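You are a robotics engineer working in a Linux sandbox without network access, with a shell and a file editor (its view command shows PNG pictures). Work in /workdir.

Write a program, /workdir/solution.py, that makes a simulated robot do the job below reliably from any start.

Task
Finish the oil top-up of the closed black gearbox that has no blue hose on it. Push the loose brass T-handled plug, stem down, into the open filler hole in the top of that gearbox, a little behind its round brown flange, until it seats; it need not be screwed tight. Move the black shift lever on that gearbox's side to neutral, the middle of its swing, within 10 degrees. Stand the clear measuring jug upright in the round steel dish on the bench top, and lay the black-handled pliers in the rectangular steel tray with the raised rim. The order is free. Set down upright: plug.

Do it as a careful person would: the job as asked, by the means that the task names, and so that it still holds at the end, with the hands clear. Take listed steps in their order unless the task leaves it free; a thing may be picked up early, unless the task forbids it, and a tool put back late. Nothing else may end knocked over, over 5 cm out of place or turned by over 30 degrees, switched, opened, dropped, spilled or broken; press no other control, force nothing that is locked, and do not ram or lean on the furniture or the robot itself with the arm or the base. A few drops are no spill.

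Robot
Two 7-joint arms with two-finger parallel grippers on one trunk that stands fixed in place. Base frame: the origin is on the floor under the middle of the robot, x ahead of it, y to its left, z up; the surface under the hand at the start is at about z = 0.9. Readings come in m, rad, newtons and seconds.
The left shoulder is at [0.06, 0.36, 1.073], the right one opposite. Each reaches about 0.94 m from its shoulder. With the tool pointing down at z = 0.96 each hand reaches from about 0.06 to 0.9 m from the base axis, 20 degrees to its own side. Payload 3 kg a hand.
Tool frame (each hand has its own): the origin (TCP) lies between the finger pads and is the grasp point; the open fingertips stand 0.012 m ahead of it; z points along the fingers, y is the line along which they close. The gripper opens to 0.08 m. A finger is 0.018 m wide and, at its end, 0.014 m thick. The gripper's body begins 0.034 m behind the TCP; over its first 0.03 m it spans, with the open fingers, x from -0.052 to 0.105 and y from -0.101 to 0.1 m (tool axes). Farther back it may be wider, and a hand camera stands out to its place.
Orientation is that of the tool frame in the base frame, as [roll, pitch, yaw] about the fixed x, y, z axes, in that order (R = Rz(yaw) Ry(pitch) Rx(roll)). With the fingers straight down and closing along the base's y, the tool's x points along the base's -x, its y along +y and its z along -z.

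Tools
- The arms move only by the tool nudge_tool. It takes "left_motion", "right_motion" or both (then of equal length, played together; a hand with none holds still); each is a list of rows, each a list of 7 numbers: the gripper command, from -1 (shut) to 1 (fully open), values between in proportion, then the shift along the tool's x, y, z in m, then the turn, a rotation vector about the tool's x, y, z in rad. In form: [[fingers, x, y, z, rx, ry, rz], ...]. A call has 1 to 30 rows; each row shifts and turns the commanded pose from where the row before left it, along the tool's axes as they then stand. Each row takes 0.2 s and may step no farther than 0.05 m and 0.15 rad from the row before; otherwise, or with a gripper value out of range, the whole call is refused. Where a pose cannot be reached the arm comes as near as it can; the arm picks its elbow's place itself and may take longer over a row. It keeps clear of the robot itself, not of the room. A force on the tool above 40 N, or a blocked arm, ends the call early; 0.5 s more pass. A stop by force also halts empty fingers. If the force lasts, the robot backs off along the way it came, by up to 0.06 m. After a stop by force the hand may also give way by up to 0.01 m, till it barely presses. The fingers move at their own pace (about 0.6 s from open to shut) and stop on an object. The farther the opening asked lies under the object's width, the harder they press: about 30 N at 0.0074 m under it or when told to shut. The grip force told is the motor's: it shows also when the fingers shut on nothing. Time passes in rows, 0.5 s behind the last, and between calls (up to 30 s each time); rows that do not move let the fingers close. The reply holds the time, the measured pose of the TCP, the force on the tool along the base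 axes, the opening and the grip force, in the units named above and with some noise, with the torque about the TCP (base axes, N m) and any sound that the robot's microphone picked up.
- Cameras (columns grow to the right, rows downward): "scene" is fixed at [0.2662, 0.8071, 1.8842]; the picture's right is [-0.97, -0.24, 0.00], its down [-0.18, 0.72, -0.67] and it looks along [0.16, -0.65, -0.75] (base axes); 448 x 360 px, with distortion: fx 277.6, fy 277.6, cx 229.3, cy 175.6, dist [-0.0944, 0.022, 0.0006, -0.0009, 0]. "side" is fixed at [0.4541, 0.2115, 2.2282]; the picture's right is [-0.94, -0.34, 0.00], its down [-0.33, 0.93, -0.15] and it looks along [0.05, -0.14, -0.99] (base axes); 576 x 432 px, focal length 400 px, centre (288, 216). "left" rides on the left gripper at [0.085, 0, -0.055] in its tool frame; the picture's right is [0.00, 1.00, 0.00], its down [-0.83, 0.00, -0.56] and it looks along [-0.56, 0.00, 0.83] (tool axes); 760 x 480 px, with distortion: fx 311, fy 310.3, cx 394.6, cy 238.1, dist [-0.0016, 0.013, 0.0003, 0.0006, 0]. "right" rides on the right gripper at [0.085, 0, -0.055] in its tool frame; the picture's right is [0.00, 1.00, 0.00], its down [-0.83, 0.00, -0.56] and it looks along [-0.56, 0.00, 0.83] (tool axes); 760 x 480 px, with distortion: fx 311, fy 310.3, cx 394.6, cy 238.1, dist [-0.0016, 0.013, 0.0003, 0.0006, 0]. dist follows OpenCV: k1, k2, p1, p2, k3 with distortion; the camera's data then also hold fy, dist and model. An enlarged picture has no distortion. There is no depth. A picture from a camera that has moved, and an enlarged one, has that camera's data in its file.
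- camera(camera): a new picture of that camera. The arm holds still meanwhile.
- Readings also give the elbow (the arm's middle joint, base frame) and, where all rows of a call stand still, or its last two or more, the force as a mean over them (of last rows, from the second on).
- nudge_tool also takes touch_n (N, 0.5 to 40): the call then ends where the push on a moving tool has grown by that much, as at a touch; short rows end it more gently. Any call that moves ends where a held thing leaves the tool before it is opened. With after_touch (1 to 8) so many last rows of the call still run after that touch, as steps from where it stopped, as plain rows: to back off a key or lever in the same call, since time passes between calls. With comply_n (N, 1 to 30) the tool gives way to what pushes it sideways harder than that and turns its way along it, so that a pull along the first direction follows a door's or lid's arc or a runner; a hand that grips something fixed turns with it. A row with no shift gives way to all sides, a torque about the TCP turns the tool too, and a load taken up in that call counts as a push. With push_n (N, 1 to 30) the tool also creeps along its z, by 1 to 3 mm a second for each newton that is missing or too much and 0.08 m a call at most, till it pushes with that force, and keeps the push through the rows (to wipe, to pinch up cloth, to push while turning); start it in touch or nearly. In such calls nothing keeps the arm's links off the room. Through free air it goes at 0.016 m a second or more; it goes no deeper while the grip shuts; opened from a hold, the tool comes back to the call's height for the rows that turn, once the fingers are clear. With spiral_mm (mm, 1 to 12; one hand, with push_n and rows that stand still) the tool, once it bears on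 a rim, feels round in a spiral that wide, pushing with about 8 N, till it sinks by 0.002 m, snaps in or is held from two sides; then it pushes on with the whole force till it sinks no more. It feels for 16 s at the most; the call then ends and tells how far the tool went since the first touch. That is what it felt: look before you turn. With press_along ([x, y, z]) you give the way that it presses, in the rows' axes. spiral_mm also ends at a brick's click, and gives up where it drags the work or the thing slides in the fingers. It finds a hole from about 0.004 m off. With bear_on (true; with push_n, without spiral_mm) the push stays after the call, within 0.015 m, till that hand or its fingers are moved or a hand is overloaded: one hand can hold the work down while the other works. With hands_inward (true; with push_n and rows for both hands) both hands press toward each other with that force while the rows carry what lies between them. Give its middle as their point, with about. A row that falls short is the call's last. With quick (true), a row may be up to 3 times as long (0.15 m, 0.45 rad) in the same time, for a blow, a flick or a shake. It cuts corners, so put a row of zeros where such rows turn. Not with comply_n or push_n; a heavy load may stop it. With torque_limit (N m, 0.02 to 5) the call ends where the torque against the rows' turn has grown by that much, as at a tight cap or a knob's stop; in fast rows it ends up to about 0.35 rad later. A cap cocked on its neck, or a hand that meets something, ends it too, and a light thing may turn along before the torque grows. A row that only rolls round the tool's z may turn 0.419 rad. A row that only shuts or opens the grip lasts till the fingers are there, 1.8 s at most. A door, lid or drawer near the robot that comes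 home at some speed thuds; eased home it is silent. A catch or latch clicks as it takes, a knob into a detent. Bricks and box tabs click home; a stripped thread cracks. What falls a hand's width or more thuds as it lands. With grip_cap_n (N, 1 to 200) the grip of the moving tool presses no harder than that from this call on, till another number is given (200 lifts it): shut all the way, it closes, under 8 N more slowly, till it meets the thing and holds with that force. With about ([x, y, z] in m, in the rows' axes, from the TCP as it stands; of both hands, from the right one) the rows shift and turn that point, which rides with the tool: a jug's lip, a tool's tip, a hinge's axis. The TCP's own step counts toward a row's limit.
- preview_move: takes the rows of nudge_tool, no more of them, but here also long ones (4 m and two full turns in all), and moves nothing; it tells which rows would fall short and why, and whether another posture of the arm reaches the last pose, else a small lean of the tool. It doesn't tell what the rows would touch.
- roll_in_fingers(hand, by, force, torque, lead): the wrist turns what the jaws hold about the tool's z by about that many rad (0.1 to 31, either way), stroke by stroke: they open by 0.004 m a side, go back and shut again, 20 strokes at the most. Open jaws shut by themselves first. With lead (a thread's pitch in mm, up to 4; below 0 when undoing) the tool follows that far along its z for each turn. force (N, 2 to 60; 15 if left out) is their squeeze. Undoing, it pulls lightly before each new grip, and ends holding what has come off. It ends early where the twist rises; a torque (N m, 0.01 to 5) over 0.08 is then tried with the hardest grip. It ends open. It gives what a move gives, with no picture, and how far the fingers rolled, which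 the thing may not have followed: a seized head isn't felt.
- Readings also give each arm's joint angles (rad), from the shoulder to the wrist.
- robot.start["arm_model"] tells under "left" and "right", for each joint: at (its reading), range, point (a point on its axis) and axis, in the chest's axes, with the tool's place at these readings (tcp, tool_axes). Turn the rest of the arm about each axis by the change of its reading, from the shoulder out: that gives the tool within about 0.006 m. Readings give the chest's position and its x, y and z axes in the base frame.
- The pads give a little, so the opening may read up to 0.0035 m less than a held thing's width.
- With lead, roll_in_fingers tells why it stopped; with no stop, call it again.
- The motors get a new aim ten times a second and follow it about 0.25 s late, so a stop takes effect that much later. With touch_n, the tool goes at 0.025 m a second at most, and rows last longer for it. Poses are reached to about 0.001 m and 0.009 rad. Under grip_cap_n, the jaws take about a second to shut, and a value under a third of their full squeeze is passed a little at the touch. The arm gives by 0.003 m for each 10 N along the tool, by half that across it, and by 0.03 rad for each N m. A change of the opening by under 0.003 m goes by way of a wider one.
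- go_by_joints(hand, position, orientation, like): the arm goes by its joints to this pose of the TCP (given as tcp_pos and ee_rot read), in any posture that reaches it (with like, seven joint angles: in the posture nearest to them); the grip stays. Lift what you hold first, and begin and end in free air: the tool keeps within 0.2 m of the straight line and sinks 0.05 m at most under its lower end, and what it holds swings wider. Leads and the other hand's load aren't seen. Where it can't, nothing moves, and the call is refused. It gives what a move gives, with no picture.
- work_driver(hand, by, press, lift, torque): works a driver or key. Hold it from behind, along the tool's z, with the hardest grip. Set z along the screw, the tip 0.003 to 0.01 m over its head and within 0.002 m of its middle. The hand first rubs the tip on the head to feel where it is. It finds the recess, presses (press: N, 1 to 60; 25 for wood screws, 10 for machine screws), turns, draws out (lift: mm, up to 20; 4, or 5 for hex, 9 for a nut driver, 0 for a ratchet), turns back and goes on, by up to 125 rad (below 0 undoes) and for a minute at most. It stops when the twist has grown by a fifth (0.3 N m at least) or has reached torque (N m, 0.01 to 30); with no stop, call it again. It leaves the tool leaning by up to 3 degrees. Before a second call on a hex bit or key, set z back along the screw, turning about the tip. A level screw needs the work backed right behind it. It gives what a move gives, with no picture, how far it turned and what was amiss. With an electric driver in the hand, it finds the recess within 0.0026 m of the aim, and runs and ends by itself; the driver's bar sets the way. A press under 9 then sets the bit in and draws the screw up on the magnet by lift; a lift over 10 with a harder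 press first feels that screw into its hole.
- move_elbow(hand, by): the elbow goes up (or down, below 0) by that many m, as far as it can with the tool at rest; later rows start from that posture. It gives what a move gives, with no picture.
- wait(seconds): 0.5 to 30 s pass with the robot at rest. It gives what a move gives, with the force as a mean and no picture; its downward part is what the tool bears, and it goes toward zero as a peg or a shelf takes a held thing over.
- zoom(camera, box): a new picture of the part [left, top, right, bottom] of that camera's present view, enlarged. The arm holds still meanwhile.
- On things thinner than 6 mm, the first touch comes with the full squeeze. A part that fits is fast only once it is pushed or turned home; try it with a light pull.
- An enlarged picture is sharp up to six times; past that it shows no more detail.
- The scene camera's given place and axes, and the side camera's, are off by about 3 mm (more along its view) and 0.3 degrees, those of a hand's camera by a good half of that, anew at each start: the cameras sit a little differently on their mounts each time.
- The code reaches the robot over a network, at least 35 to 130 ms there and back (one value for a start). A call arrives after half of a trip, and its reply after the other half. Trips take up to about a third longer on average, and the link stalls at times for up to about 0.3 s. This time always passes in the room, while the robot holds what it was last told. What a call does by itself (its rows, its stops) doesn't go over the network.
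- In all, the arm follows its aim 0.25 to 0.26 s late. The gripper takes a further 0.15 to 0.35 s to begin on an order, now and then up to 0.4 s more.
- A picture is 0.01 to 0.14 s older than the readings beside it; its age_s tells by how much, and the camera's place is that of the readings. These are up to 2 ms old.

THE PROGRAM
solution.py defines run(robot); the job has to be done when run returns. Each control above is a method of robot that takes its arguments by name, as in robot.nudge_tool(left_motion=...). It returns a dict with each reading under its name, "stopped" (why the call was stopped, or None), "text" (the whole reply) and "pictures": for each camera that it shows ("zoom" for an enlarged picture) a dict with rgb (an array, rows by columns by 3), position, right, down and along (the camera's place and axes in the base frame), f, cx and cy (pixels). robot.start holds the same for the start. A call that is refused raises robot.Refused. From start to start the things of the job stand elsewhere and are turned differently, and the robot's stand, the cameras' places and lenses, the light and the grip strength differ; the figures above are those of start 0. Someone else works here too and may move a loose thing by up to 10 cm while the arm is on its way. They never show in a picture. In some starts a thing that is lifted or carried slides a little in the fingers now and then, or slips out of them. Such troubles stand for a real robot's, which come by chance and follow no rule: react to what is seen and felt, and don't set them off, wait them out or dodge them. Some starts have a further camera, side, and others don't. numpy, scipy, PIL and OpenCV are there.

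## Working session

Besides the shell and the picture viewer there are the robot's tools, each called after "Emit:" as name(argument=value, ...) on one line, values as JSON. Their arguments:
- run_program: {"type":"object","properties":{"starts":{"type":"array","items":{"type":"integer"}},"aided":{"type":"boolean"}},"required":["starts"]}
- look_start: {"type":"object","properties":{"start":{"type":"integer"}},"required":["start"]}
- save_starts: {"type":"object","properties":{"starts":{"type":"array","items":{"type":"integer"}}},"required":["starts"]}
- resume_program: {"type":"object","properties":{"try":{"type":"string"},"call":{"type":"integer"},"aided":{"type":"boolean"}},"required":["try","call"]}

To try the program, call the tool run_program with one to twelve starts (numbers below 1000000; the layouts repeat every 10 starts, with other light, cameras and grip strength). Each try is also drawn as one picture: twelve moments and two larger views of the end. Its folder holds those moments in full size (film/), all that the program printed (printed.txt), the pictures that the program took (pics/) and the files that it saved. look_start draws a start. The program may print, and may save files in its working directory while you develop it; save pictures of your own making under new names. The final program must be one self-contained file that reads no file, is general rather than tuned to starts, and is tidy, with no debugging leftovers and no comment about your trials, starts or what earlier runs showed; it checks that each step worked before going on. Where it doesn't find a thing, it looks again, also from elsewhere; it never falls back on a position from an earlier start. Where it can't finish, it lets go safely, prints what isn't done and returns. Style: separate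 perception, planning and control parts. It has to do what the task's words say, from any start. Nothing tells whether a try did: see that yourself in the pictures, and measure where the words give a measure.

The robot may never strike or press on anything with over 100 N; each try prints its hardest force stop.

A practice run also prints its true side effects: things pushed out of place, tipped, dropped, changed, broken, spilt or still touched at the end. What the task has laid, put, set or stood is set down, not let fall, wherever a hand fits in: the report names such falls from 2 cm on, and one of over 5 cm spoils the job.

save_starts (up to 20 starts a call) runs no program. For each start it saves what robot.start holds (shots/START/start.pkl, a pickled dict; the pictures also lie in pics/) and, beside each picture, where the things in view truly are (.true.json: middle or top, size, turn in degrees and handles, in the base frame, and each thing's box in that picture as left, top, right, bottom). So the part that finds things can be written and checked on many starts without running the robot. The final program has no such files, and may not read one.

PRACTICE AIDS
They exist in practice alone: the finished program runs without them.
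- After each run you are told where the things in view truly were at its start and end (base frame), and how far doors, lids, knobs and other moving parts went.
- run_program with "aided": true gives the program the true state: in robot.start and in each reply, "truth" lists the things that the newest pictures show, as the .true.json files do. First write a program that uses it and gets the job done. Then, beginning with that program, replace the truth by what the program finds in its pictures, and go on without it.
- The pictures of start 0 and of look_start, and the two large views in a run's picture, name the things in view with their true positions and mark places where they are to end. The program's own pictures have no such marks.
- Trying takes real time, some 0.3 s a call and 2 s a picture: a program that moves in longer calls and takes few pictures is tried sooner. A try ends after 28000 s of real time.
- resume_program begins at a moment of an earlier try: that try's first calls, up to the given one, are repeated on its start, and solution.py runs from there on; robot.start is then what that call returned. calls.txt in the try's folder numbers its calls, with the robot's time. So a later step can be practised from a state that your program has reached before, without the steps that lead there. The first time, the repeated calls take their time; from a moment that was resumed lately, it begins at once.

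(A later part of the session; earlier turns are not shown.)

Emit:
run_program(starts=[130,131,132,133,134,135,136,137,138,139,140,141])

```text
start 130: the program ran to its end; ended at 172 s after 126 calls; force stops 0; side effects: none; picture: runs/039_start130/film.png
truly, at the start (base frame, m): oil filler plug middle [0.44, 0.15, 0.918], turned -90.0 degrees; bolted gearbox middle [0.686, 0.03, 1.065], turned 90.0 degrees; bolted shift lever middle [0.615, -0.068, 1.171], turned to 31.9 degrees (shut -32.0, open 32.0); measuring jug middle [0.402, -0.18, 0.972], turned -129.0 degrees; parts dish top [0.611, -0.368, 0.914], turned -177.0 degrees; circlip pliers middle [0.572, 0.369, 0.905], turned -90.0 degrees; drying tray top [0.4, 0.416, 0.901], turned 94.0 degrees; bolted output coupling middle [0.52, 0.01, 1.112], turned to 0.0 degrees (shut 0.0, open 360.0)
truly, at the end (base frame, m): oil filler plug middle [0.617, 0.046, 1.208], turned -88.0 degrees; bolted gearbox middle [0.686, 0.03, 1.065], turned 90.0 degrees; bolted shift lever middle [0.611, -0.068, 1.172], turned to -0.0 degrees (shut -32.0, open 32.0); measuring jug middle [0.594, -0.379, 0.986], turned -142.0 degrees; parts dish top [0.611, -0.368, 0.914], turned -177.0 degrees; circlip pliers middle [0.416, 0.422, 0.909], turned -79.0 degrees; drying tray top [0.4, 0.416, 0.901], turned 94.0 degrees; bolted output coupling middle [0.52, 0.01, 1.112], turned to 0.0 degrees (shut 0.0, open 360.0); outer mounting bolt middle [0.7, 0.233, 1.149], turned to 0.0 degrees (shut 0.0, open 9474.0)
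truly, parts that move: bolted shift lever turns from -32 (shut) to 32 (open) degrees: 31.9 at the start, -0.2 to 31.9 on the way, -0 at the end; bolted output coupling turns from 0 (shut) to 360 (open) degrees: 0 at the start, 0 to 0 on the way, 0 at the end; outer mounting bolt turns from 0 (shut) to 9474 (open) degrees: 0 at the start, 0 to 0 on the way, 0 at the end; bolt shank slides from 0 (shut) to 42 (open) mm: 0 at the start, 0 to 0 on the way, 0 at the end; inner mounting bolt turns from 0 (shut) to 14283 (open) degrees: 0 at the start, 0 to 0 on the way, 0 at the end; bolt shank slides from 0 (shut) to 63 (open) mm: 0 at the start, 0 to 0 on the way, 0 at the end; bolted input shaft turns from 0 (shut) to 360 (open) degrees: 0 at the start, 0 to 0 on the way, 0 at the end; spanners drawer slides from 0 (shut) to 400 (open) mm: 0 at the start, 0 to 0 on the way, 0 at the end

start 131: the program ran to its end; ended at 171 s after 126 calls; force stops 0; side effects: none; picture: runs/039_start131/film.png
truly, at the start (base frame, m): oil filler plug middle [0.39, 0.1, 0.918], turned -90.0 degrees; bolted gearbox middle [0.636, -0.02, 1.065], turned 90.0 degrees; bolted shift lever middle [0.565, -0.118, 1.171], turned to 31.9 degrees (shut -32.0, open 32.0); measuring jug middle [0.27, -0.122, 0.972], turned -90.0 degrees; parts dish top [0.62, -0.314, 0.914], turned -57.0 degrees; circlip pliers middle [0.522, 0.319, 0.905], turned -90.0 degrees; drying tray top [0.336, 0.28, 0.901], turned 15.0 degrees; outer mounting bolt middle [0.65, 0.183, 1.149], turned to 0.0 degrees (shut 0.0, open 9474.0); bolt shank middle [0.65, 0.157, 1.149], slid to 0.0 (shut 0.0, open 0.042); inner mounting bolt middle [0.65, -0.207, 1.148], turned to 0.0 degrees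 (shut 0.0, open 14283.0); bolt shank middle [0.65, -0.17, 1.148], slid to 0.0 (shut 0.0, open 0.063); bolted output coupling middle [0.47, -0.04, 1.112], turned to 0.0 degrees (shut 0.0, open 360.0); clutch spring middle [0.812, 0.247, 1.189], turned -82.0 degrees; clutch spring middle [0.8, 0.337, 1.195], turned -82.0 degrees; clutch spring middle [0.815, 0.225, 1.165], turned -82.0 degrees; clutch spring middle [0.796, 0.363, 1.174], turned -82.0 degrees
truly, at the end (base frame, m): oil filler plug middle [0.567, -0.004, 1.208], turned -89.0 degrees; bolted gearbox middle [0.636, -0.02, 1.065], turned 90.0 degrees; bolted shift lever middle [0.561, -0.118, 1.172], turned to 0.0 degrees (shut -32.0, open 32.0); measuring jug middle [0.609, -0.324, 0.986], turned -135.0 degrees; parts dish top [0.62, -0.314, 0.914], turned -57.0 degrees; circlip pliers middle [0.343, 0.266, 0.909], turned -158.0 degrees; drying tray top [0.336, 0.28, 0.901], turned 15.0 degrees; bolted output coupling middle [0.47, -0.04, 1.112], turned to 0.0 degrees (shut 0.0, open 360.0); inner mounting bolt middle [0.65, -0.207, 1.148], turned to 0.0 degrees (shut 0.0, open 14283.0); bolt shank middle [0.65, -0.17, 1.148], slid to 0.0 (shut 0.0, open 0.063); outer mounting bolt middle [0.65, 0.183, 1.149], turned to 0.0 degrees (shut 0.0, open 9474.0); bolt shank middle [0.65, 0.157, 1.149], slid to 0.0 (shut 0.0, open 0.042)
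truly, parts that move: bolted shift lever turns from -32 (shut) to 32 (open) degrees: 31.9 at the start, 0 to 31.9 on the way, 0 at the end; outer mounting bolt turns from 0 (shut) to 9474 (open) degrees: 0 at the start, 0 to 0 on the way, 0 at the end; bolt shank slides from 0 (shut) to 42 (open) mm: 0 at the start, 0 to 0 on the way, 0 at the end; inner mounting bolt turns from 0 (shut) to 14283 (open) degrees: 0 at the start, 0 to 0 on the way, 0 at the end; bolt shank slides from 0 (shut) to 63 (open) mm: 0 at the start, 0 to 0 on the way, 0 at the end; bolted output coupling turns from 0 (shut) to 360 (open) degrees: 0 at the start, 0 to 0 on the way, 0 at the end; bolted input shaft turns from 0 (shut) to 360 (open) degrees: 0 at the start, 0 to 0 on the way, 0 at the end; spanners drawer slides from 0 (shut) to 400 (open) mm: 0 at the start, 0 to 0 on the way, 0 at the end

start 132: the program ran to its end; ended at 187 s after 129 calls; force stops 0; side effects: none; picture: runs/039_start132/film.png
truly, at the start (base frame, m): oil filler plug middle [0.44, 0.2, 0.918], turned -90.0 degrees; bolted gearbox middle [0.686, 0.08, 1.065], turned 90.0 degrees; bolted shift lever middle [0.615, -0.018, 1.171], turned to 31.9 degrees (shut -32.0, open 32.0); measuring jug middle [0.35, -0.194, 0.972], turned -8.0 degrees; parts dish top [0.672, -0.245, 0.914], turned 101.0 degrees; circlip pliers middle [0.572, 0.419, 0.905], turned -90.0 degrees; drying tray top [0.373, 0.48, 0.901], turned -7.0 degrees; bolted output coupling middle [0.52, 0.06, 1.112], turned to 0.0 degrees (shut 0.0, open 360.0); inner mounting bolt middle [0.7, -0.107, 1.148], turned to 0.0 degrees (shut 0.0, open 14283.0); bolt shank middle [0.7, -0.07, 1.148], slid to 0.0 (shut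 0.0, open 0.063); outer mounting bolt middle [0.7, 0.283, 1.149], turned to 0.0 degrees (shut 0.0, open 9474.0); bolt shank middle [0.7, 0.256, 1.149], slid to 0.0 (shut 0.0, open 0.042); clutch spring middle [0.85, 0.437, 1.195], turned -82.0 degrees; clutch spring middle [0.862, 0.347, 1.189], turned -82.0 degrees; clutch spring middle [0.846, 0.463, 1.174], turned -82.0 degrees; clutch spring middle [0.865, 0.325, 1.165], turned -82.0 degrees
truly, at the end (base frame, m): oil filler plug middle [0.617, 0.096, 1.208], turned -89.0 degrees; bolted gearbox middle [0.686, 0.08, 1.065], turned 90.0 degrees; bolted shift lever middle [0.611, -0.018, 1.172], turned to -0.0 degrees (shut -32.0, open 32.0); measuring jug middle [0.661, -0.257, 0.986], turned -139.0 degrees; parts dish top [0.672, -0.245, 0.914], turned 101.0 degrees; circlip pliers middle [0.375, 0.495, 0.909], turned 0.0 degrees; drying tray top [0.373, 0.48, 0.901], turned -7.0 degrees; bolted output coupling middle [0.52, 0.06, 1.112], turned to 0.0 degrees (shut 0.0, open 360.0); bolt shank middle [0.7, 0.256, 1.149], slid to 0.0 (shut 0.0, open 0.042); outer mounting bolt middle [0.7, 0.283, 1.149], turned to 0.0 degrees (shut 0.0, open 9474.0)
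truly, parts that move: bolted shift lever turns from -32 (shut) to 32 (open) degrees: 31.9 at the start, -0.2 to 31.9 on the way, -0 at the end; bolted output coupling turns from 0 (shut) to 360 (open) degrees: 0 at the start, 0 to 0 on the way, 0 at the end; inner mounting bolt turns from 0 (shut) to 14283 (open) degrees: 0 at the start, 0 to 0 on the way, 0 at the end; bolt shank slides from 0 (shut) to 63 (open) mm: 0 at the start, 0 to 0 on the way, 0 at the end; outer mounting bolt turns from 0 (shut) to 9474 (open) degrees: 0 at the start, 0 to 0 on the way, 0 at the end; bolt shank slides from 0 (shut) to 42 (open) mm: 0 at the start, 0 to 0 on the way, 0 at the end; bolted input shaft turns from 0 (shut) to 360 (open) degrees: 0 at the start, 0 to 0 on the way, 0 at the end; heater dial turns from 0 (shut) to 90 (open) degrees: 0 at the start, 0 to 0 on the way, 0 at the end

start 133: the program ran to its end; ended at 278 s after 186 calls; force stops 0; side effects: none; picture: runs/039_start133/film.png
truly, at the start (base frame, m): oil filler plug middle [0.44, 0.0, 0.918], turned -90.0 degrees; bolted gearbox middle [0.686, -0.12, 1.065], turned 90.0 degrees; bolted shift lever middle [0.615, -0.218, 1.171], turned to 31.9 degrees (shut -32.0, open 32.0); measuring jug middle [0.372, -0.318, 0.972], turned 71.0 degrees; parts dish top [0.623, -0.459, 0.914], turned -153.0 degrees; circlip pliers middle [0.572, 0.219, 0.905], turned -90.0 degrees; drying tray top [0.42, 0.194, 0.901], turned -83.0 degrees; bolted output coupling middle [0.52, -0.14, 1.112], turned to 0.0 degrees (shut 0.0, open 360.0); outer mounting bolt middle [0.7, 0.083, 1.149], turned to 0.0 degrees (shut 0.0, open 9474.0); bolt shank middle [0.7, 0.056, 1.149], slid to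 0.0 (shut 0.0, open 0.042); bolt shank middle [0.7, -0.27, 1.148], slid to 0.0 (shut 0.0, open 0.063); inner mounting bolt middle [0.7, -0.307, 1.148], turned to 0.0 degrees (shut 0.0, open 14283.0)
truly, at the end (base frame, m): oil filler plug middle [0.617, -0.104, 1.208], turned -88.0 degrees; bolted gearbox middle [0.686, -0.12, 1.065], turned 90.0 degrees; bolted shift lever middle [0.611, -0.218, 1.172], turned to 0.0 degrees (shut -32.0, open 32.0); measuring jug middle [0.614, -0.452, 0.986], turned 134.0 degrees; parts dish top [0.623, -0.459, 0.914], turned -153.0 degrees; circlip pliers middle [0.432, 0.201, 0.909], turned -77.0 degrees; drying tray top [0.419, 0.193, 0.901], turned -84.0 degrees; bolted output coupling middle [0.52, -0.14, 1.112], turned to 0.0 degrees (shut 0.0, open 360.0); bolt shank middle [0.7, -0.27, 1.148], slid to 0.0 (shut 0.0, open 0.063); inner mounting bolt middle [0.7, -0.307, 1.148], turned to 0.0 degrees (shut 0.0, open 14283.0)
truly, parts that move: bolted shift lever turns from -32 (shut) to 32 (open) degrees: 31.9 at the start, 0 to 31.9 on the way, 0 at the end; bolted output coupling turns from 0 (shut) to 360 (open) degrees: 0 at the start, 0 to 0 on the way, 0 at the end; outer mounting bolt turns from 0 (shut) to 9474 (open) degrees: 0 at the start, 0 to 0 on the way, 0 at the end; bolt shank slides from 0 (shut) to 42 (open) mm: 0 at the start, 0 to 0 on the way, 0 at the end; bolt shank slides from 0 (shut) to 63 (open) mm: 0 at the start, 0 to 0 on the way, 0 at the end; inner mounting bolt turns from 0 (shut) to 14283 (open) degrees: 0 at the start, 0 to 0 on the way, 0 at the end; bolted input shaft turns from 0 (shut) to 360 (open) degrees: 0 at the start, 0 to 0 on the way, 0 at the end; spanners drawer slides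 from 0 (shut) to 400 (open) mm: 0 at the start, 0 to 0 on the way, 0 at the end
pliers: the pliers slipped out of the fingers
pliers: the pliers slipped out of the fingers

start 134: the program ran to its end; ended at 241 s after 163 calls; force stops 0; side effects: none; picture: runs/039_start134/film.png
truly, at the start (base frame, m): oil filler plug middle [0.39, 0.15, 0.918], turned -90.0 degrees; bolted gearbox middle [0.636, 0.03, 1.065], turned 90.0 degrees; bolted shift lever middle [0.565, -0.068, 1.171], turned to 31.9 degrees (shut -32.0, open 32.0); measuring jug middle [0.291, -0.18, 0.972], turned -3.0 degrees; parts dish top [0.549, -0.299, 0.914], turned 85.0 degrees; circlip pliers middle [0.522, 0.369, 0.905], turned -90.0 degrees; drying tray top [0.347, 0.283, 0.901], turned -176.0 degrees; inner mounting bolt middle [0.65, -0.157, 1.148], turned to 0.0 degrees (shut 0.0, open 14283.0); bolt shank middle [0.65, -0.12, 1.148], slid to 0.0 (shut 0.0, open 0.063); bolted output coupling middle [0.47, 0.01, 1.112], turned to 0.0 degrees (shut 0.0, open 360.0); bolt shank middle [0.65, 0.207, 1.149], slid to 0.0 (shut 0.0, open 0.042); outer mounting bolt middle [0.65, 0.233, 1.149], turned to 0.0 degrees (shut 0.0, open 9474.0)
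truly, at the end (base frame, m): oil filler plug middle [0.567, 0.046, 1.208], turned -58.0 degrees; bolted gearbox middle [0.636, 0.03, 1.065], turned 90.0 degrees; bolted shift lever middle [0.561, -0.068, 1.172], turned to 0.0 degrees (shut -32.0, open 32.0); measuring jug middle [0.537, -0.289, 0.986], turned 137.0 degrees; parts dish top [0.549, -0.299, 0.914], turned 85.0 degrees; circlip pliers middle [0.353, 0.267, 0.909], turned -169.0 degrees; drying tray top [0.347, 0.283, 0.901], turned -176.0 degrees; bolted output coupling middle [0.47, 0.01, 1.112], turned to 0.0 degrees (shut 0.0, open 360.0); outer mounting bolt middle [0.65, 0.233, 1.149], turned to 0.0 degrees (shut 0.0, open 9474.0); bolt shank middle [0.65, 0.207, 1.149], slid to 0.0 (shut 0.0, open 0.042); inner mounting bolt middle [0.65, -0.157, 1.148], turned to 0.0 degrees (shut 0.0, open 14283.0); bolt shank middle [0.65, -0.12, 1.148], slid to 0.0 (shut 0.0, open 0.063)
truly, parts that move: bolted shift lever turns from -32 (shut) to 32 (open) degrees: 31.9 at the start, 0 to 31.9 on the way, 0 at the end; inner mounting bolt turns from 0 (shut) to 14283 (open) degrees: 0 at the start, 0 to 0 on the way, 0 at the end; bolt shank slides from 0 (shut) to 63 (open) mm: 0 at the start, 0 to 0 on the way, 0 at the end; bolted output coupling turns from 0 (shut) to 360 (open) degrees: 0 at the start, 0 to 0 on the way, 0 at the end; bolt shank slides from 0 (shut) to 42 (open) mm: 0 at the start, 0 to 0 on the way, 0 at the end; outer mounting bolt turns from 0 (shut) to 9474 (open) degrees: 0 at the start, 0 to 0 on the way, 0 at the end; bolted input shaft turns from 0 (shut) to 360 (open) degrees: 0 at the start, 0 to 0 on the way, 0 at the end; spanners drawer slides from 0 (shut) to 400 (open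) mm: 0 at the start, 0 to 0 on the way, 0 at the end
plug: the plug slipped out of the fingers

start 135: the program ran to its end; ended at 188 s after 130 calls; force stops 0; side effects: none; picture: runs/039_start135/film.png
truly, at the start (base frame, m): oil filler plug middle [0.44, 0.2, 0.918], turned -90.0 degrees; bolted gearbox middle [0.686, 0.08, 1.065], turned 90.0 degrees; bolted shift lever middle [0.615, -0.018, 1.171], turned to 31.9 degrees (shut -32.0, open 32.0); measuring jug middle [0.44, -0.122, 0.972], turned 98.0 degrees; parts dish top [0.665, -0.194, 0.914], turned -163.0 degrees; circlip pliers middle [0.572, 0.419, 0.905], turned -90.0 degrees; drying tray top [0.41, 0.505, 0.901], turned 96.0 degrees; bolted output coupling middle [0.52, 0.06, 1.112], turned to 0.0 degrees (shut 0.0, open 360.0); inner mounting bolt middle [0.7, -0.107, 1.148], turned to 0.0 degrees (shut 0.0, open 14283.0); bolt shank middle [0.7, -0.07, 1.148], slid to 0.0 (shut 0.0, open 0.063)
truly, at the end (base frame, m): oil filler plug middle [0.617, 0.096, 1.208], turned -89.0 degrees; bolted gearbox middle [0.686, 0.08, 1.065], turned 90.0 degrees; bolted shift lever middle [0.611, -0.018, 1.172], turned to 0.0 degrees (shut -32.0, open 32.0); measuring jug middle [0.653, -0.184, 0.986], turned 136.0 degrees; parts dish top [0.665, -0.194, 0.914], turned -163.0 degrees; circlip pliers middle [0.426, 0.511, 0.909], turned -77.0 degrees; drying tray top [0.41, 0.505, 0.901], turned 96.0 degrees; bolted output coupling middle [0.52, 0.06, 1.112], turned to 0.0 degrees (shut 0.0, open 360.0); outer mounting bolt middle [0.7, 0.283, 1.149], turned to 0.0 degrees (shut 0.0, open 9474.0); bolt shank middle [0.7, 0.256, 1.149], slid to 0.0 (shut 0.0, open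 0.042)
truly, parts that move: bolted shift lever turns from -32 (shut) to 32 (open) degrees: 31.9 at the start, 0 to 31.9 on the way, 0 at the end; bolted output coupling turns from 0 (shut) to 360 (open) degrees: 0 at the start, 0 to 0 on the way, 0 at the end; inner mounting bolt turns from 0 (shut) to 14283 (open) degrees: 0 at the start, 0 to 0 on the way, 0 at the end; bolt shank slides from 0 (shut) to 63 (open) mm: 0 at the start, 0 to 0 on the way, 0 at the end; outer mounting bolt turns from 0 (shut) to 9474 (open) degrees: 0 at the start, 0 to 0 on the way, 0 at the end; bolt shank slides from 0 (shut) to 42 (open) mm: 0 at the start, 0 to 0 on the way, 0 at the end; bolted input shaft turns from 0 (shut) to 360 (open) degrees: 0 at the start, 0 to 0 on the way, 0 at the end; heater dial turns from 0 (shut) to 90 (open) degrees: 0 at the start, 0 to 0 on the way, 0 at the end

start 136: the program ran to its end; ended at 239 s after 173 calls; force stops 0; side effects: none; picture: runs/039_start136/film.png
truly, at the start (base frame, m): oil filler plug middle [0.39, 0.15, 0.918], turned -90.0 degrees; bolted gearbox middle [0.636, 0.03, 1.065], turned 90.0 degrees; bolted shift lever middle [0.565, -0.067, 1.171], turned to 31.9 degrees (shut -32.0, open 32.0); measuring jug middle [0.338, -0.207, 0.972], turned -91.0 degrees; parts dish top [0.53, -0.348, 0.914], turned 157.0 degrees; circlip pliers middle [0.521, 0.369, 0.905], turned -90.0 degrees; drying tray top [0.345, 0.454, 0.901], turned 89.0 degrees; bolted output coupling middle [0.47, 0.01, 1.112], turned to 0.0 degrees (shut 0.0, open 360.0); inner mounting bolt middle [0.65, -0.157, 1.148], turned to 0.0 degrees (shut 0.0, open 14283.0); bolt shank middle [0.65, -0.12, 1.148], slid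 to 0.0 (shut 0.0, open 0.063)
truly, at the end (base frame, m): oil filler plug middle [0.567, 0.046, 1.208], turned -89.0 degrees; bolted gearbox middle [0.636, 0.03, 1.065], turned 90.0 degrees; bolted shift lever middle [0.561, -0.067, 1.172], turned to 0.0 degrees (shut -32.0, open 32.0); measuring jug middle [0.519, -0.362, 0.986], turned -147.0 degrees; parts dish top [0.53, -0.348, 0.914], turned 157.0 degrees; circlip pliers middle [0.387, 0.455, 0.909], turned -84.0 degrees; drying tray top [0.345, 0.454, 0.901], turned 89.0 degrees; bolted output coupling middle [0.47, 0.01, 1.112], turned to 0.0 degrees (shut 0.0, open 360.0); outer mounting bolt middle [0.65, 0.233, 1.149], turned to 0.0 degrees (shut 0.0, open 9474.0); bolt shank middle [0.65, 0.207, 1.149], slid to 0.0 (shut 0.0, open 0.042); inner mounting bolt middle [0.65, -0.157, 1.148], turned to 0.0 degrees (shut 0.0, open 14283.0); bolt shank middle [0.65, -0.12, 1.148], slid to 0.0 (shut 0.0, open 0.063)
truly, parts that move: bolted shift lever turns from -32 (shut) to 32 (open) degrees: 31.9 at the start, 0 to 31.9 on the way, 0 at the end; bolted output coupling turns from 0 (shut) to 360 (open) degrees: 0 at the start, 0 to 0 on the way, 0 at the end; inner mounting bolt turns from 0 (shut) to 14283 (open) degrees: 0 at the start, 0 to 0 on the way, 0 at the end; bolt shank slides from 0 (shut) to 63 (open) mm: 0 at the start, 0 to 0 on the way, 0 at the end; outer mounting bolt turns from 0 (shut) to 9474 (open) degrees: 0 at the start, 0 to 0 on the way, 0 at the end; bolt shank slides from 0 (shut) to 42 (open) mm: 0 at the start, 0 to 0 on the way, 0 at the end; bolted input shaft turns from 0 (shut) to 360 (open) degrees: 0 at the start, 0 to 0 on the way, 0 at the end; spanners drawer slides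 from 0 (shut) to 400 (open) mm: 0 at the start, 0 to 0 on the way, 0 at the end
jug: no jug where expected
plug: the plug slipped out of the fingers

start 137: the program ran to its end; ended at 454 s after 280 calls; force stops 0; side effects: none; picture: runs/039_start137/film.png
truly, at the start (base frame, m): oil filler plug middle [0.44, 0.0, 0.918], turned -90.0 degrees; bolted gearbox middle [0.686, -0.12, 1.065], turned 90.0 degrees; bolted shift lever middle [0.615, -0.217, 1.171], turned to 31.9 degrees (shut -32.0, open 32.0); measuring jug middle [0.444, -0.181, 0.972], turned -77.0 degrees; parts dish top [0.651, -0.411, 0.914], turned 127.0 degrees; circlip pliers middle [0.571, 0.219, 0.905], turned -90.0 degrees; drying tray top [0.383, 0.43, 0.901], turned 116.0 degrees; bolted output coupling middle [0.52, -0.14, 1.112], turned to 0.0 degrees (shut 0.0, open 360.0); bolt shank middle [0.7, -0.27, 1.148], slid to 0.0 (shut 0.0, open 0.063); inner mounting bolt middle [0.7, -0.307, 1.148], turned to 0.0 degrees (shut 0.0, open 14283.0)
truly, at the end (base frame, m): oil filler plug middle [0.617, -0.104, 1.208], turned -59.0 degrees; bolted gearbox middle [0.686, -0.12, 1.065], turned 90.0 degrees; bolted shift lever middle [0.611, -0.217, 1.172], turned to -0.0 degrees (shut -32.0, open 32.0); measuring jug middle [0.478, -0.139, 0.972], turned -76.0 degrees; parts dish top [0.651, -0.411, 0.914], turned 127.0 degrees; circlip pliers middle [0.393, 0.441, 0.909], turned -58.0 degrees; drying tray top [0.383, 0.43, 0.901], turned 116.0 degrees; bolted output coupling middle [0.52, -0.14, 1.112], turned to 0.0 degrees (shut 0.0, open 360.0); bolt shank middle [0.7, -0.27, 1.148], slid to 0.0 (shut 0.0, open 0.063); inner mounting bolt middle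 [0.7, -0.307, 1.148], turned to 0.0 degrees (shut 0.0, open 14283.0)
truly, parts that move: bolted shift lever turns from -32 (shut) to 32 (open) degrees: 31.9 at the start, -0 to 31.9 on the way, -0 at the end; bolted output coupling turns from 0 (shut) to 360 (open) degrees: 0 at the start, 0 to 0 on the way, 0 at the end; bolt shank slides from 0 (shut) to 63 (open) mm: 0 at the start, 0 to 0 on the way, 0 at the end; inner mounting bolt turns from 0 (shut) to 14283 (open) degrees: 0 at the start, 0 to 0 on the way, 0 at the end; bolted input shaft turns from 0 (shut) to 360 (open) degrees: 0 at the start, 0 to 0 on the way, 0 at the end; bolt shank slides from 0 (shut) to 42 (open) mm: 0 at the start, 0 to 0 on the way, 0 at the end; outer mounting bolt turns from 0 (shut) to 9474 (open) degrees: 0 at the start, 0 to 0 on the way, 0 at the end; spanners drawer slides from 0 (shut) to 400 (open) mm: 0 at the start, 0 to 0 on the way, 0 at the end
jug: no way to take the jug
jug: no way to take the jug
jug: no way to take the jug
jug: no way to take the jug
jug: no way to take the jug
jug: no way to take the jug
jug: no way to take the jug
jug: no way to take the jug
Not done: the jug does not stand in the dish

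start 138: the program ran to its end; ended at 173 s after 126 calls; force stops 0; side effects: none; picture: runs/039_start138/film.png
truly, at the start (base frame, m): oil filler plug middle [0.39, 0.2, 0.918], turned -90.0 degrees; bolted gearbox middle [0.636, 0.08, 1.065], turned 90.0 degrees; bolted shift lever middle [0.565, -0.017, 1.171], turned to 31.9 degrees (shut -32.0, open 32.0); measuring jug middle [0.318, -0.184, 0.972], turned 169.0 degrees; parts dish top [0.622, -0.226, 0.914], turned 16.0 degrees; circlip pliers middle [0.521, 0.419, 0.905], turned -90.0 degrees; drying tray top [0.318, 0.469, 0.901], turned 172.0 degrees; bolted output coupling middle [0.47, 0.06, 1.112], turned to 0.0 degrees (shut 0.0, open 360.0); outer mounting bolt middle [0.65, 0.283, 1.149], turned to 0.0 degrees (shut 0.0, open 9474.0); bolt shank middle [0.65, 0.257, 1.149], slid to 0.0 (shut 0.0, open 0.042); bolt shank middle [0.65, -0.07, 1.148], slid to 0.0 (shut 0.0, open 0.063); inner mounting bolt middle [0.65, -0.107, 1.148], turned to 0.0 degrees (shut 0.0, open 14283.0); clutch spring middle [0.812, 0.347, 1.189], turned -82.0 degrees; clutch spring middle [0.799, 0.437, 1.195], turned -82.0 degrees; clutch spring middle [0.815, 0.325, 1.165], turned -82.0 degrees; clutch spring middle [0.796, 0.463, 1.174], turned -82.0 degrees
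truly, at the end (base frame, m): oil filler plug middle [0.567, 0.096, 1.208], turned -88.0 degrees; bolted gearbox middle [0.636, 0.08, 1.065], turned 90.0 degrees; bolted shift lever middle [0.561, -0.017, 1.172], turned to 0.0 degrees (shut -32.0, open 32.0); measuring jug middle [0.604, -0.224, 0.986], turned 169.0 degrees; parts dish top [0.622, -0.226, 0.914], turned 16.0 degrees; circlip pliers middle [0.318, 0.453, 0.909], turned 178.0 degrees; drying tray top [0.318, 0.469, 0.901], turned 172.0 degrees; bolted output coupling middle [0.47, 0.06, 1.112], turned to 0.0 degrees (shut 0.0, open 360.0); bolt shank middle [0.65, 0.257, 1.149], slid to 0.0 (shut 0.0, open 0.042); outer mounting bolt middle [0.65, 0.283, 1.149], turned to 0.0 degrees (shut 0.0, open 9474.0); inner mounting bolt middle [0.65, -0.107, 1.148], turned to 0.0 degrees (shut 0.0, open 14283.0)
truly, parts that move: bolted shift lever turns from -32 (shut) to 32 (open) degrees: 31.9 at the start, 0 to 31.9 on the way, 0 at the end; bolted output coupling turns from 0 (shut) to 360 (open) degrees: 0 at the start, 0 to 0 on the way, 0 at the end; outer mounting bolt turns from 0 (shut) to 9474 (open) degrees: 0 at the start, 0 to 0 on the way, 0 at the end; bolt shank slides from 0 (shut) to 42 (open) mm: 0 at the start, 0 to 0 on the way, 0 at the end; bolt shank slides from 0 (shut) to 63 (open) mm: 0 at the start, 0 to 0 on the way, 0 at the end; inner mounting bolt turns from 0 (shut) to 14283 (open) degrees: 0 at the start, 0 to 0 on the way, 0 at the end; bolted input shaft turns from 0 (shut) to 360 (open) degrees: 0 at the start, 0 to 0 on the way, 0 at the end; heater dial turns from 0 (shut) to 90 (open) degrees: 0 at the start, 0 to 0 on the way, 0 at the end

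start 139: the program ran to its end; ended at 197 s after 138 calls; force stops 0; side effects: none; picture: runs/039_start139/film.png
truly, at the start (base frame, m): oil filler plug middle [0.44, 0.2, 0.918], turned -90.0 degrees; bolted gearbox middle [0.686, 0.08, 1.065], turned 90.0 degrees; bolted shift lever middle [0.615, -0.017, 1.171], turned to 31.9 degrees (shut -32.0, open 32.0); measuring jug middle [0.386, -0.092, 0.972], turned 137.0 degrees; parts dish top [0.6, -0.23, 0.914], turned -80.0 degrees; circlip pliers middle [0.571, 0.419, 0.905], turned -90.0 degrees; drying tray top [0.38, 0.454, 0.901], turned 28.0 degrees; bolted output coupling middle [0.52, 0.06, 1.112], turned to 0.0 degrees (shut 0.0, open 360.0); bolt shank middle [0.7, -0.07, 1.148], slid to 0.0 (shut 0.0, open 0.063); inner mounting bolt middle [0.7, -0.107, 1.148], turned to 0.0 degrees (shut 0.0, open 14283.0)
truly, at the end (base frame, m): oil filler plug middle [0.617, 0.096, 1.208], turned -88.0 degrees; bolted gearbox middle [0.686, 0.08, 1.065], turned 90.0 degrees; bolted shift lever middle [0.611, -0.017, 1.172], turned to 0.0 degrees (shut -32.0, open 32.0); measuring jug middle [0.589, -0.219, 0.986], turned 139.0 degrees; parts dish top [0.6, -0.23, 0.914], turned -80.0 degrees; circlip pliers middle [0.391, 0.44, 0.909], turned -145.0 degrees; drying tray top [0.38, 0.454, 0.901], turned 28.0 degrees; bolted output coupling middle [0.52, 0.06, 1.112], turned to 0.0 degrees (shut 0.0, open 360.0); outer mounting bolt middle [0.7, 0.283, 1.149], turned to 0.0 degrees (shut 0.0, open 9474.0); bolt shank middle [0.7, 0.257, 1.149], slid to 0.0 (shut 0.0, open 0.042)
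truly, parts that move: bolted shift lever turns from -32 (shut) to 32 (open) degrees: 31.9 at the start, 0 to 31.9 on the way, 0 at the end; bolted output coupling turns from 0 (shut) to 360 (open) degrees: 0 at the start, 0 to 0 on the way, 0 at the end; bolt shank slides from 0 (shut) to 63 (open) mm: 0 at the start, 0 to 0 on the way, 0 at the end; inner mounting bolt turns from 0 (shut) to 14283 (open) degrees: 0 at the start, 0 to 0 on the way, 0 at the end; bolt shank slides from 0 (shut) to 42 (open) mm: 0 at the start, 0 to 0 on the way, 0 at the end; outer mounting bolt turns from 0 (shut) to 9474 (open) degrees: 0 at the start, 0 to 0 on the way, 0 at the end; pliers handle turns from 0 (shut) to 14 (open) degrees: -0 at the start, -0 to 0.2 on the way, -0 at the end; heater dial turns from 0 (shut) to 90 (open) degrees: 0 at the start, 0 to 0 on the way, 0 at the end

start 140: the program ran to its end; ended at 200 s after 148 calls; force stops 0; side effects: none; picture: runs/039_start140/film.png
truly, at the start (base frame, m): oil filler plug middle [0.44, 0.15, 0.918], turned -90.0 degrees; bolted gearbox middle [0.686, 0.03, 1.065], turned 90.0 degrees; bolted shift lever middle [0.615, -0.067, 1.171], turned to 31.9 degrees (shut -32.0, open 32.0); measuring jug middle [0.402, -0.18, 0.972], turned -129.0 degrees; parts dish top [0.611, -0.368, 0.914], turned -177.0 degrees; circlip pliers middle [0.571, 0.369, 0.905], turned -90.0 degrees; drying tray top [0.4, 0.416, 0.901], turned 95.0 degrees; bolted output coupling middle [0.52, 0.01, 1.112], turned to 0.0 degrees (shut 0.0, open 360.0); bolt shank middle [0.7, 0.207, 1.149], slid to 0.0 (shut 0.0, open 0.042); outer mounting bolt middle [0.7, 0.233, 1.149], turned to 0.0 degrees (shut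 0.0, open 9474.0)
truly, at the end (base frame, m): oil filler plug middle [0.617, 0.046, 1.208], turned -89.0 degrees; bolted gearbox middle [0.686, 0.03, 1.065], turned 90.0 degrees; bolted shift lever middle [0.611, -0.067, 1.172], turned to 0.0 degrees (shut -32.0, open 32.0); measuring jug middle [0.602, -0.376, 0.986], turned -136.0 degrees; parts dish top [0.611, -0.368, 0.914], turned -177.0 degrees; circlip pliers middle [0.42, 0.422, 0.909], turned -78.0 degrees; drying tray top [0.4, 0.416, 0.901], turned 95.0 degrees; bolted output coupling middle [0.52, 0.01, 1.112], turned to 0.0 degrees (shut 0.0, open 360.0)
truly, parts that move: bolted shift lever turns from -32 (shut) to 32 (open) degrees: 31.9 at the start, 0 to 31.9 on the way, 0 at the end; bolted output coupling turns from 0 (shut) to 360 (open) degrees: 0 at the start, 0 to 0 on the way, 0 at the end; bolt shank slides from 0 (shut) to 42 (open) mm: 0 at the start, 0 to 0 on the way, 0 at the end; outer mounting bolt turns from 0 (shut) to 9474 (open) degrees: 0 at the start, 0 to 0 on the way, 0 at the end; inner mounting bolt turns from 0 (shut) to 14283 (open) degrees: 0 at the start, 0 to 0 on the way, 0 at the end; bolt shank slides from 0 (shut) to 63 (open) mm: 0 at the start, 0 to 0 on the way, 0 at the end; heater dial turns from 0 (shut) to 90 (open) degrees: 0 at the start, 0 to 0 on the way, 0 at the end; pliers handle turns from 0 (shut) to 14 (open) degrees: -0 at the start, -0 to -0 on the way, -0 at the end

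start 141: the program ran to its end; ended at 178 s after 131 calls; force stops 0; side effects: none; picture: runs/039_start141/film.png
truly, at the start (base frame, m): oil filler plug middle [0.39, 0.1, 0.918], turned -90.0 degrees; bolted gearbox middle [0.636, -0.02, 1.065], turned 90.0 degrees; bolted shift lever middle [0.565, -0.118, 1.171], turned to 31.9 degrees (shut -32.0, open 32.0); measuring jug middle [0.27, -0.122, 0.972], turned -90.0 degrees; parts dish top [0.62, -0.314, 0.914], turned -57.0 degrees; circlip pliers middle [0.522, 0.319, 0.905], turned -90.0 degrees; drying tray top [0.336, 0.28, 0.901], turned 15.0 degrees; bolted output coupling middle [0.47, -0.04, 1.112], turned to 0.0 degrees (shut 0.0, open 360.0); bolt shank middle [0.65, -0.17, 1.148], slid to 0.0 (shut 0.0, open 0.063); inner mounting bolt middle [0.65, -0.207, 1.148], turned to 0.0 degrees (shut 0.0, open 14283.0); bolt shank middle [0.65, 0.157, 1.149], slid to 0.0 (shut 0.0, open 0.042); outer mounting bolt middle [0.65, 0.183, 1.149], turned to 0.0 degrees (shut 0.0, open 9474.0)
truly, at the end (base frame, m): oil filler plug middle [0.567, -0.004, 1.208], turned -87.0 degrees; bolted gearbox middle [0.636, -0.02, 1.065], turned 90.0 degrees; bolted shift lever middle [0.561, -0.118, 1.172], turned to -0.0 degrees (shut -32.0, open 32.0); measuring jug middle [0.605, -0.322, 0.986], turned -137.0 degrees; parts dish top [0.62, -0.314, 0.914], turned -57.0 degrees; circlip pliers middle [0.341, 0.268, 0.909], turned -159.0 degrees; drying tray top [0.336, 0.28, 0.901], turned 15.0 degrees; bolted output coupling middle [0.47, -0.04, 1.112], turned to -0.0 degrees (shut 0.0, open 360.0); inner mounting bolt middle [0.65, -0.207, 1.148], turned to 0.0 degrees (shut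 0.0, open 14283.0); outer mounting bolt middle [0.65, 0.183, 1.149], turned to 0.0 degrees (shut 0.0, open 9474.0); bolt shank middle [0.65, -0.17, 1.148], slid to 0.0 (shut 0.0, open 0.063); bolt shank middle [0.65, 0.157, 1.149], slid to 0.0 (shut 0.0, open 0.042)
truly, parts that move: bolted shift lever turns from -32 (shut) to 32 (open) degrees: 31.9 at the start, -0.1 to 31.9 on the way, -0 at the end; bolted output coupling turns from 0 (shut) to 360 (open) degrees: 0 at the start, 0 to 0 on the way, -0 at the end; bolt shank slides from 0 (shut) to 63 (open) mm: 0 at the start, 0 to 0 on the way, 0 at the end; inner mounting bolt turns from 0 (shut) to 14283 (open) degrees: 0 at the start, 0 to 0 on the way, 0 at the end; bolt shank slides from 0 (shut) to 42 (open) mm: 0 at the start, 0 to 0 on the way, 0 at the end; outer mounting bolt turns from 0 (shut) to 9474 (open) degrees: 0 at the start, 0 to 0 on the way, 0 at the end; bolted input shaft turns from 0 (shut) to 360 (open) degrees: 0 at the start, 0 to 0 on the way, -0 at the end; spanners drawer slides from 0 (shut) to 400 (open) mm: 0 at the start, 0 to 0 on the way, 0 at the end
```

View /workdir/runs/039_start137/film.png

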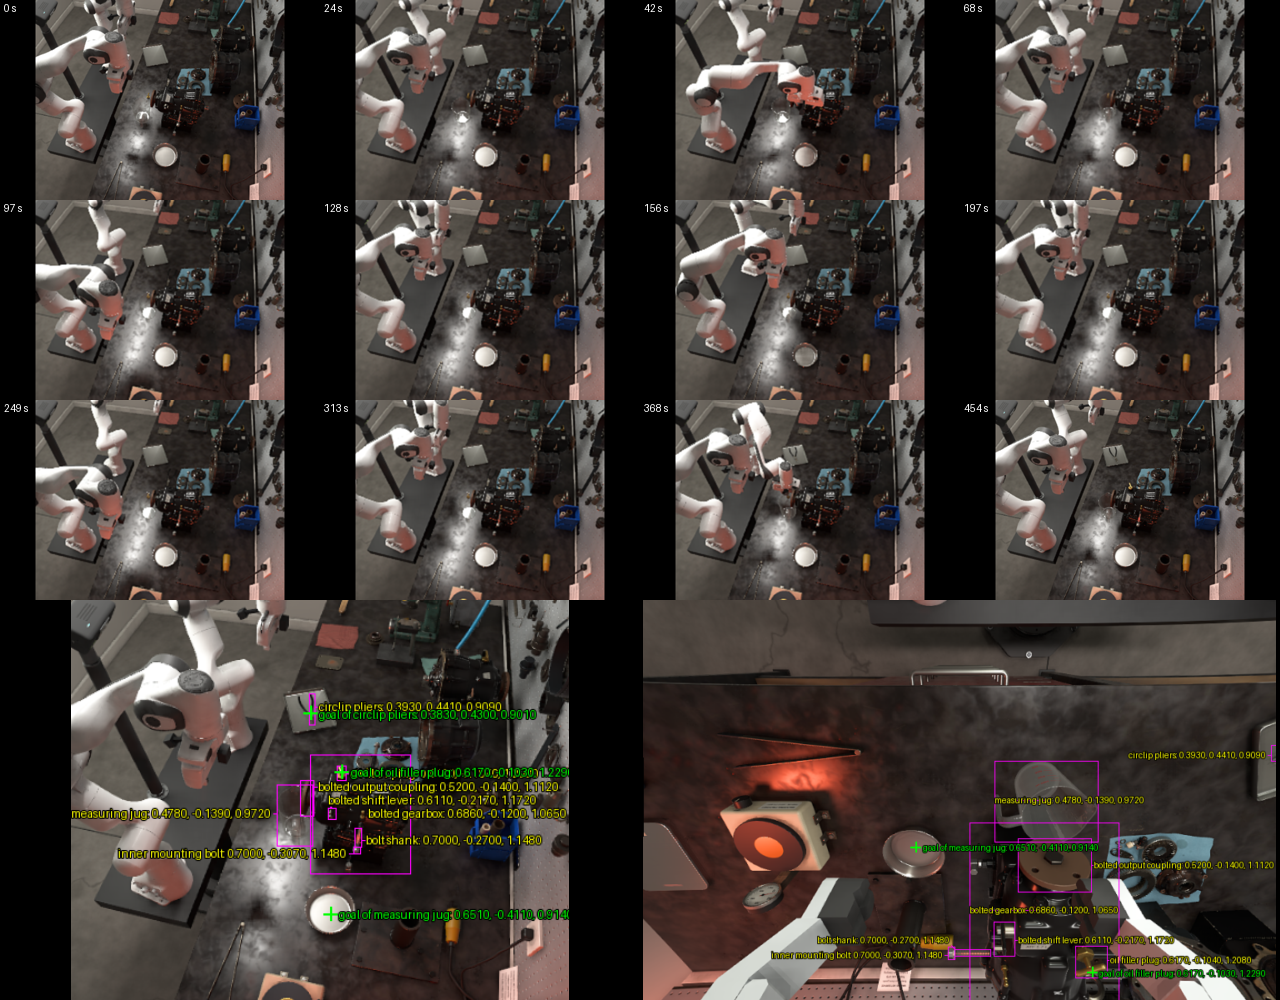

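```bash
cd /workdir; cut -c1-200 runs/039_start137/calls.txt | head -120; ls runs/039_start137/pics | head -60; ls runs/039_start137/film
```

```text
1 1.6 s nudge_tool
2 2.8 s nudge_tool
3 2.9 s camera
4 3.0 s camera
5 4.3 s zoom
6 5.2 s zoom
7 7.3 s zoom
8 7.9 s zoom
9 12.9 s zoom
10 18.4 s zoom
11 19.1 s zoom
12 19.9 s zoom
13 20.7 s zoom
14 22.6 s zoom
15 23.7 s zoom
16 24.7 s zoom
17 28.9 s nudge_tool
18 28.9 s zoom
19 30.7 s nudge_tool
20 31.4 s nudge_tool
21 32.2 s nudge_tool
22 33.0 s nudge_tool
23 33.7 s nudge_tool
24 35.7 s nudge_tool
25 37.7 s nudge_tool
26 39.1 s nudge_tool
27 40.3 s nudge_tool
28 41.6 s nudge_tool
29 42.8 s nudge_tool
30 43.8 s nudge_tool
31 43.8 s zoom
32 44.5 s preview_move
33 46.4 s nudge_tool
34 47.8 s nudge_tool
35 47.9 s camera
36 50.2 s nudge_tool
37 50.3 s camera
38 51.5 s nudge_tool
39 51.8 s preview_move
40 52.8 s nudge_tool
41 53.7 s nudge_tool
42 53.8 s camera
43 55.7 s nudge_tool
44 58.0 s nudge_tool
45 62.2 s nudge_tool
46 63.4 s nudge_tool
47 63.4 s camera
48 63.5 s camera
49 67.9 s zoom
50 68.5 s camera
51 68.6 s camera
52 72.9 s zoom
53 75.0 s nudge_tool
54 76.6 s nudge_tool
55 76.7 s camera
56 76.7 s camera
57 81.7 s zoom
58 84.1 s nudge_tool
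59 85.8 s nudge_tool
60 85.9 s camera
61 86.0 s camera
62 91.3 s zoom
63 94.4 s nudge_tool
64 97.0 s nudge_tool
65 97.0 s camera
66 97.1 s camera
67 102.0 s zoom
68 104.3 s nudge_tool
69 106.1 s nudge_tool
70 106.2 s camera
71 106.2 s camera
72 109.5 s zoom
73 111.7 s nudge_tool
74 113.2 s nudge_tool
75 113.3 s camera
76 113.4 s camera
77 118.0 s zoom
78 120.3 s nudge_tool
79 122.8 s nudge_tool
80 122.9 s camera
81 123.0 s camera
82 127.6 s zoom
83 131.4 s nudge_tool
84 134.0 s nudge_tool
85 134.1 s camera
86 134.1 s camera
87 138.5 s zoom
88 141.5 s nudge_tool
89 143.3 s nudge_tool
90 143.3 s camera
91 143.4 s camera
92 147.1 s zoom
93 149.2 s nudge_tool
94 150.8 s nudge_tool
95 150.8 s camera
96 150.9 s camera
97 155.5 s zoom
98 157.9 s nudge_tool
99 159.7 s nudge_tool
100 159.8 s camera
101 159.8 s camera
102 164.2 s zoom
103 168.1 s nudge_tool
104 170.7 s nudge_tool
105 170.7 s camera
106 170.8 s camera
107 175.5 s zoom
108 177.8 s nudge_tool
109 179.6 s nudge_tool
110 179.6 s camera
111 179.7 s camera
112 183.2 s zoom
113 186.1 s nudge_tool
114 187.7 s nudge_tool
115 187.7 s camera
116 187.8 s camera
117 191.9 s zoom
118 194.2 s nudge_tool
119 196.8 s nudge_tool
120 196.9 s camera
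000_left.json
000_left.png
000_right.json
000_right.png
000_scene.json
000_scene.png
000_side.json
000_side.png
003_left.json
003_left.png
004_right.json
004_right.png
005_zoom.json
005_zoom.png
006_zoom.json
006_zoom.png
008_zoom.json
008_zoom.png
009_zoom.json
009_zoom.png
010_zoom.json
010_zoom.png
012_zoom.json
012_zoom.png
014_zoom.json
014_zoom.png
015_zoom.json
015_zoom.png
016_zoom.json
016_zoom.png
017_zoom.json
017_zoom.png
018_zoom.json
018_zoom.png
020_zoom.json
020_zoom.png
023_zoom.json
023_zoom.png
038_zoom.json
038_zoom.png
043_right.json
043_right.png
045_right.json
045_right.png
051_right.json
051_right.png
057_left.json
057_left.png
058_right.json
058_right.png
059_zoom.json
059_zoom.png
061_left.json
061_left.png
062_right.json
062_right.png
063_zoom.json
063_zoom.png
067_left.json
067_left.png
00_0s.png
01_24s.png
02_42s.png
03_68s.png
04_97s.png
05_128s.png
06_156s.png
07_197s.png
08_249s.png
09_313s.png
10_368s.png
11_454s.png
```

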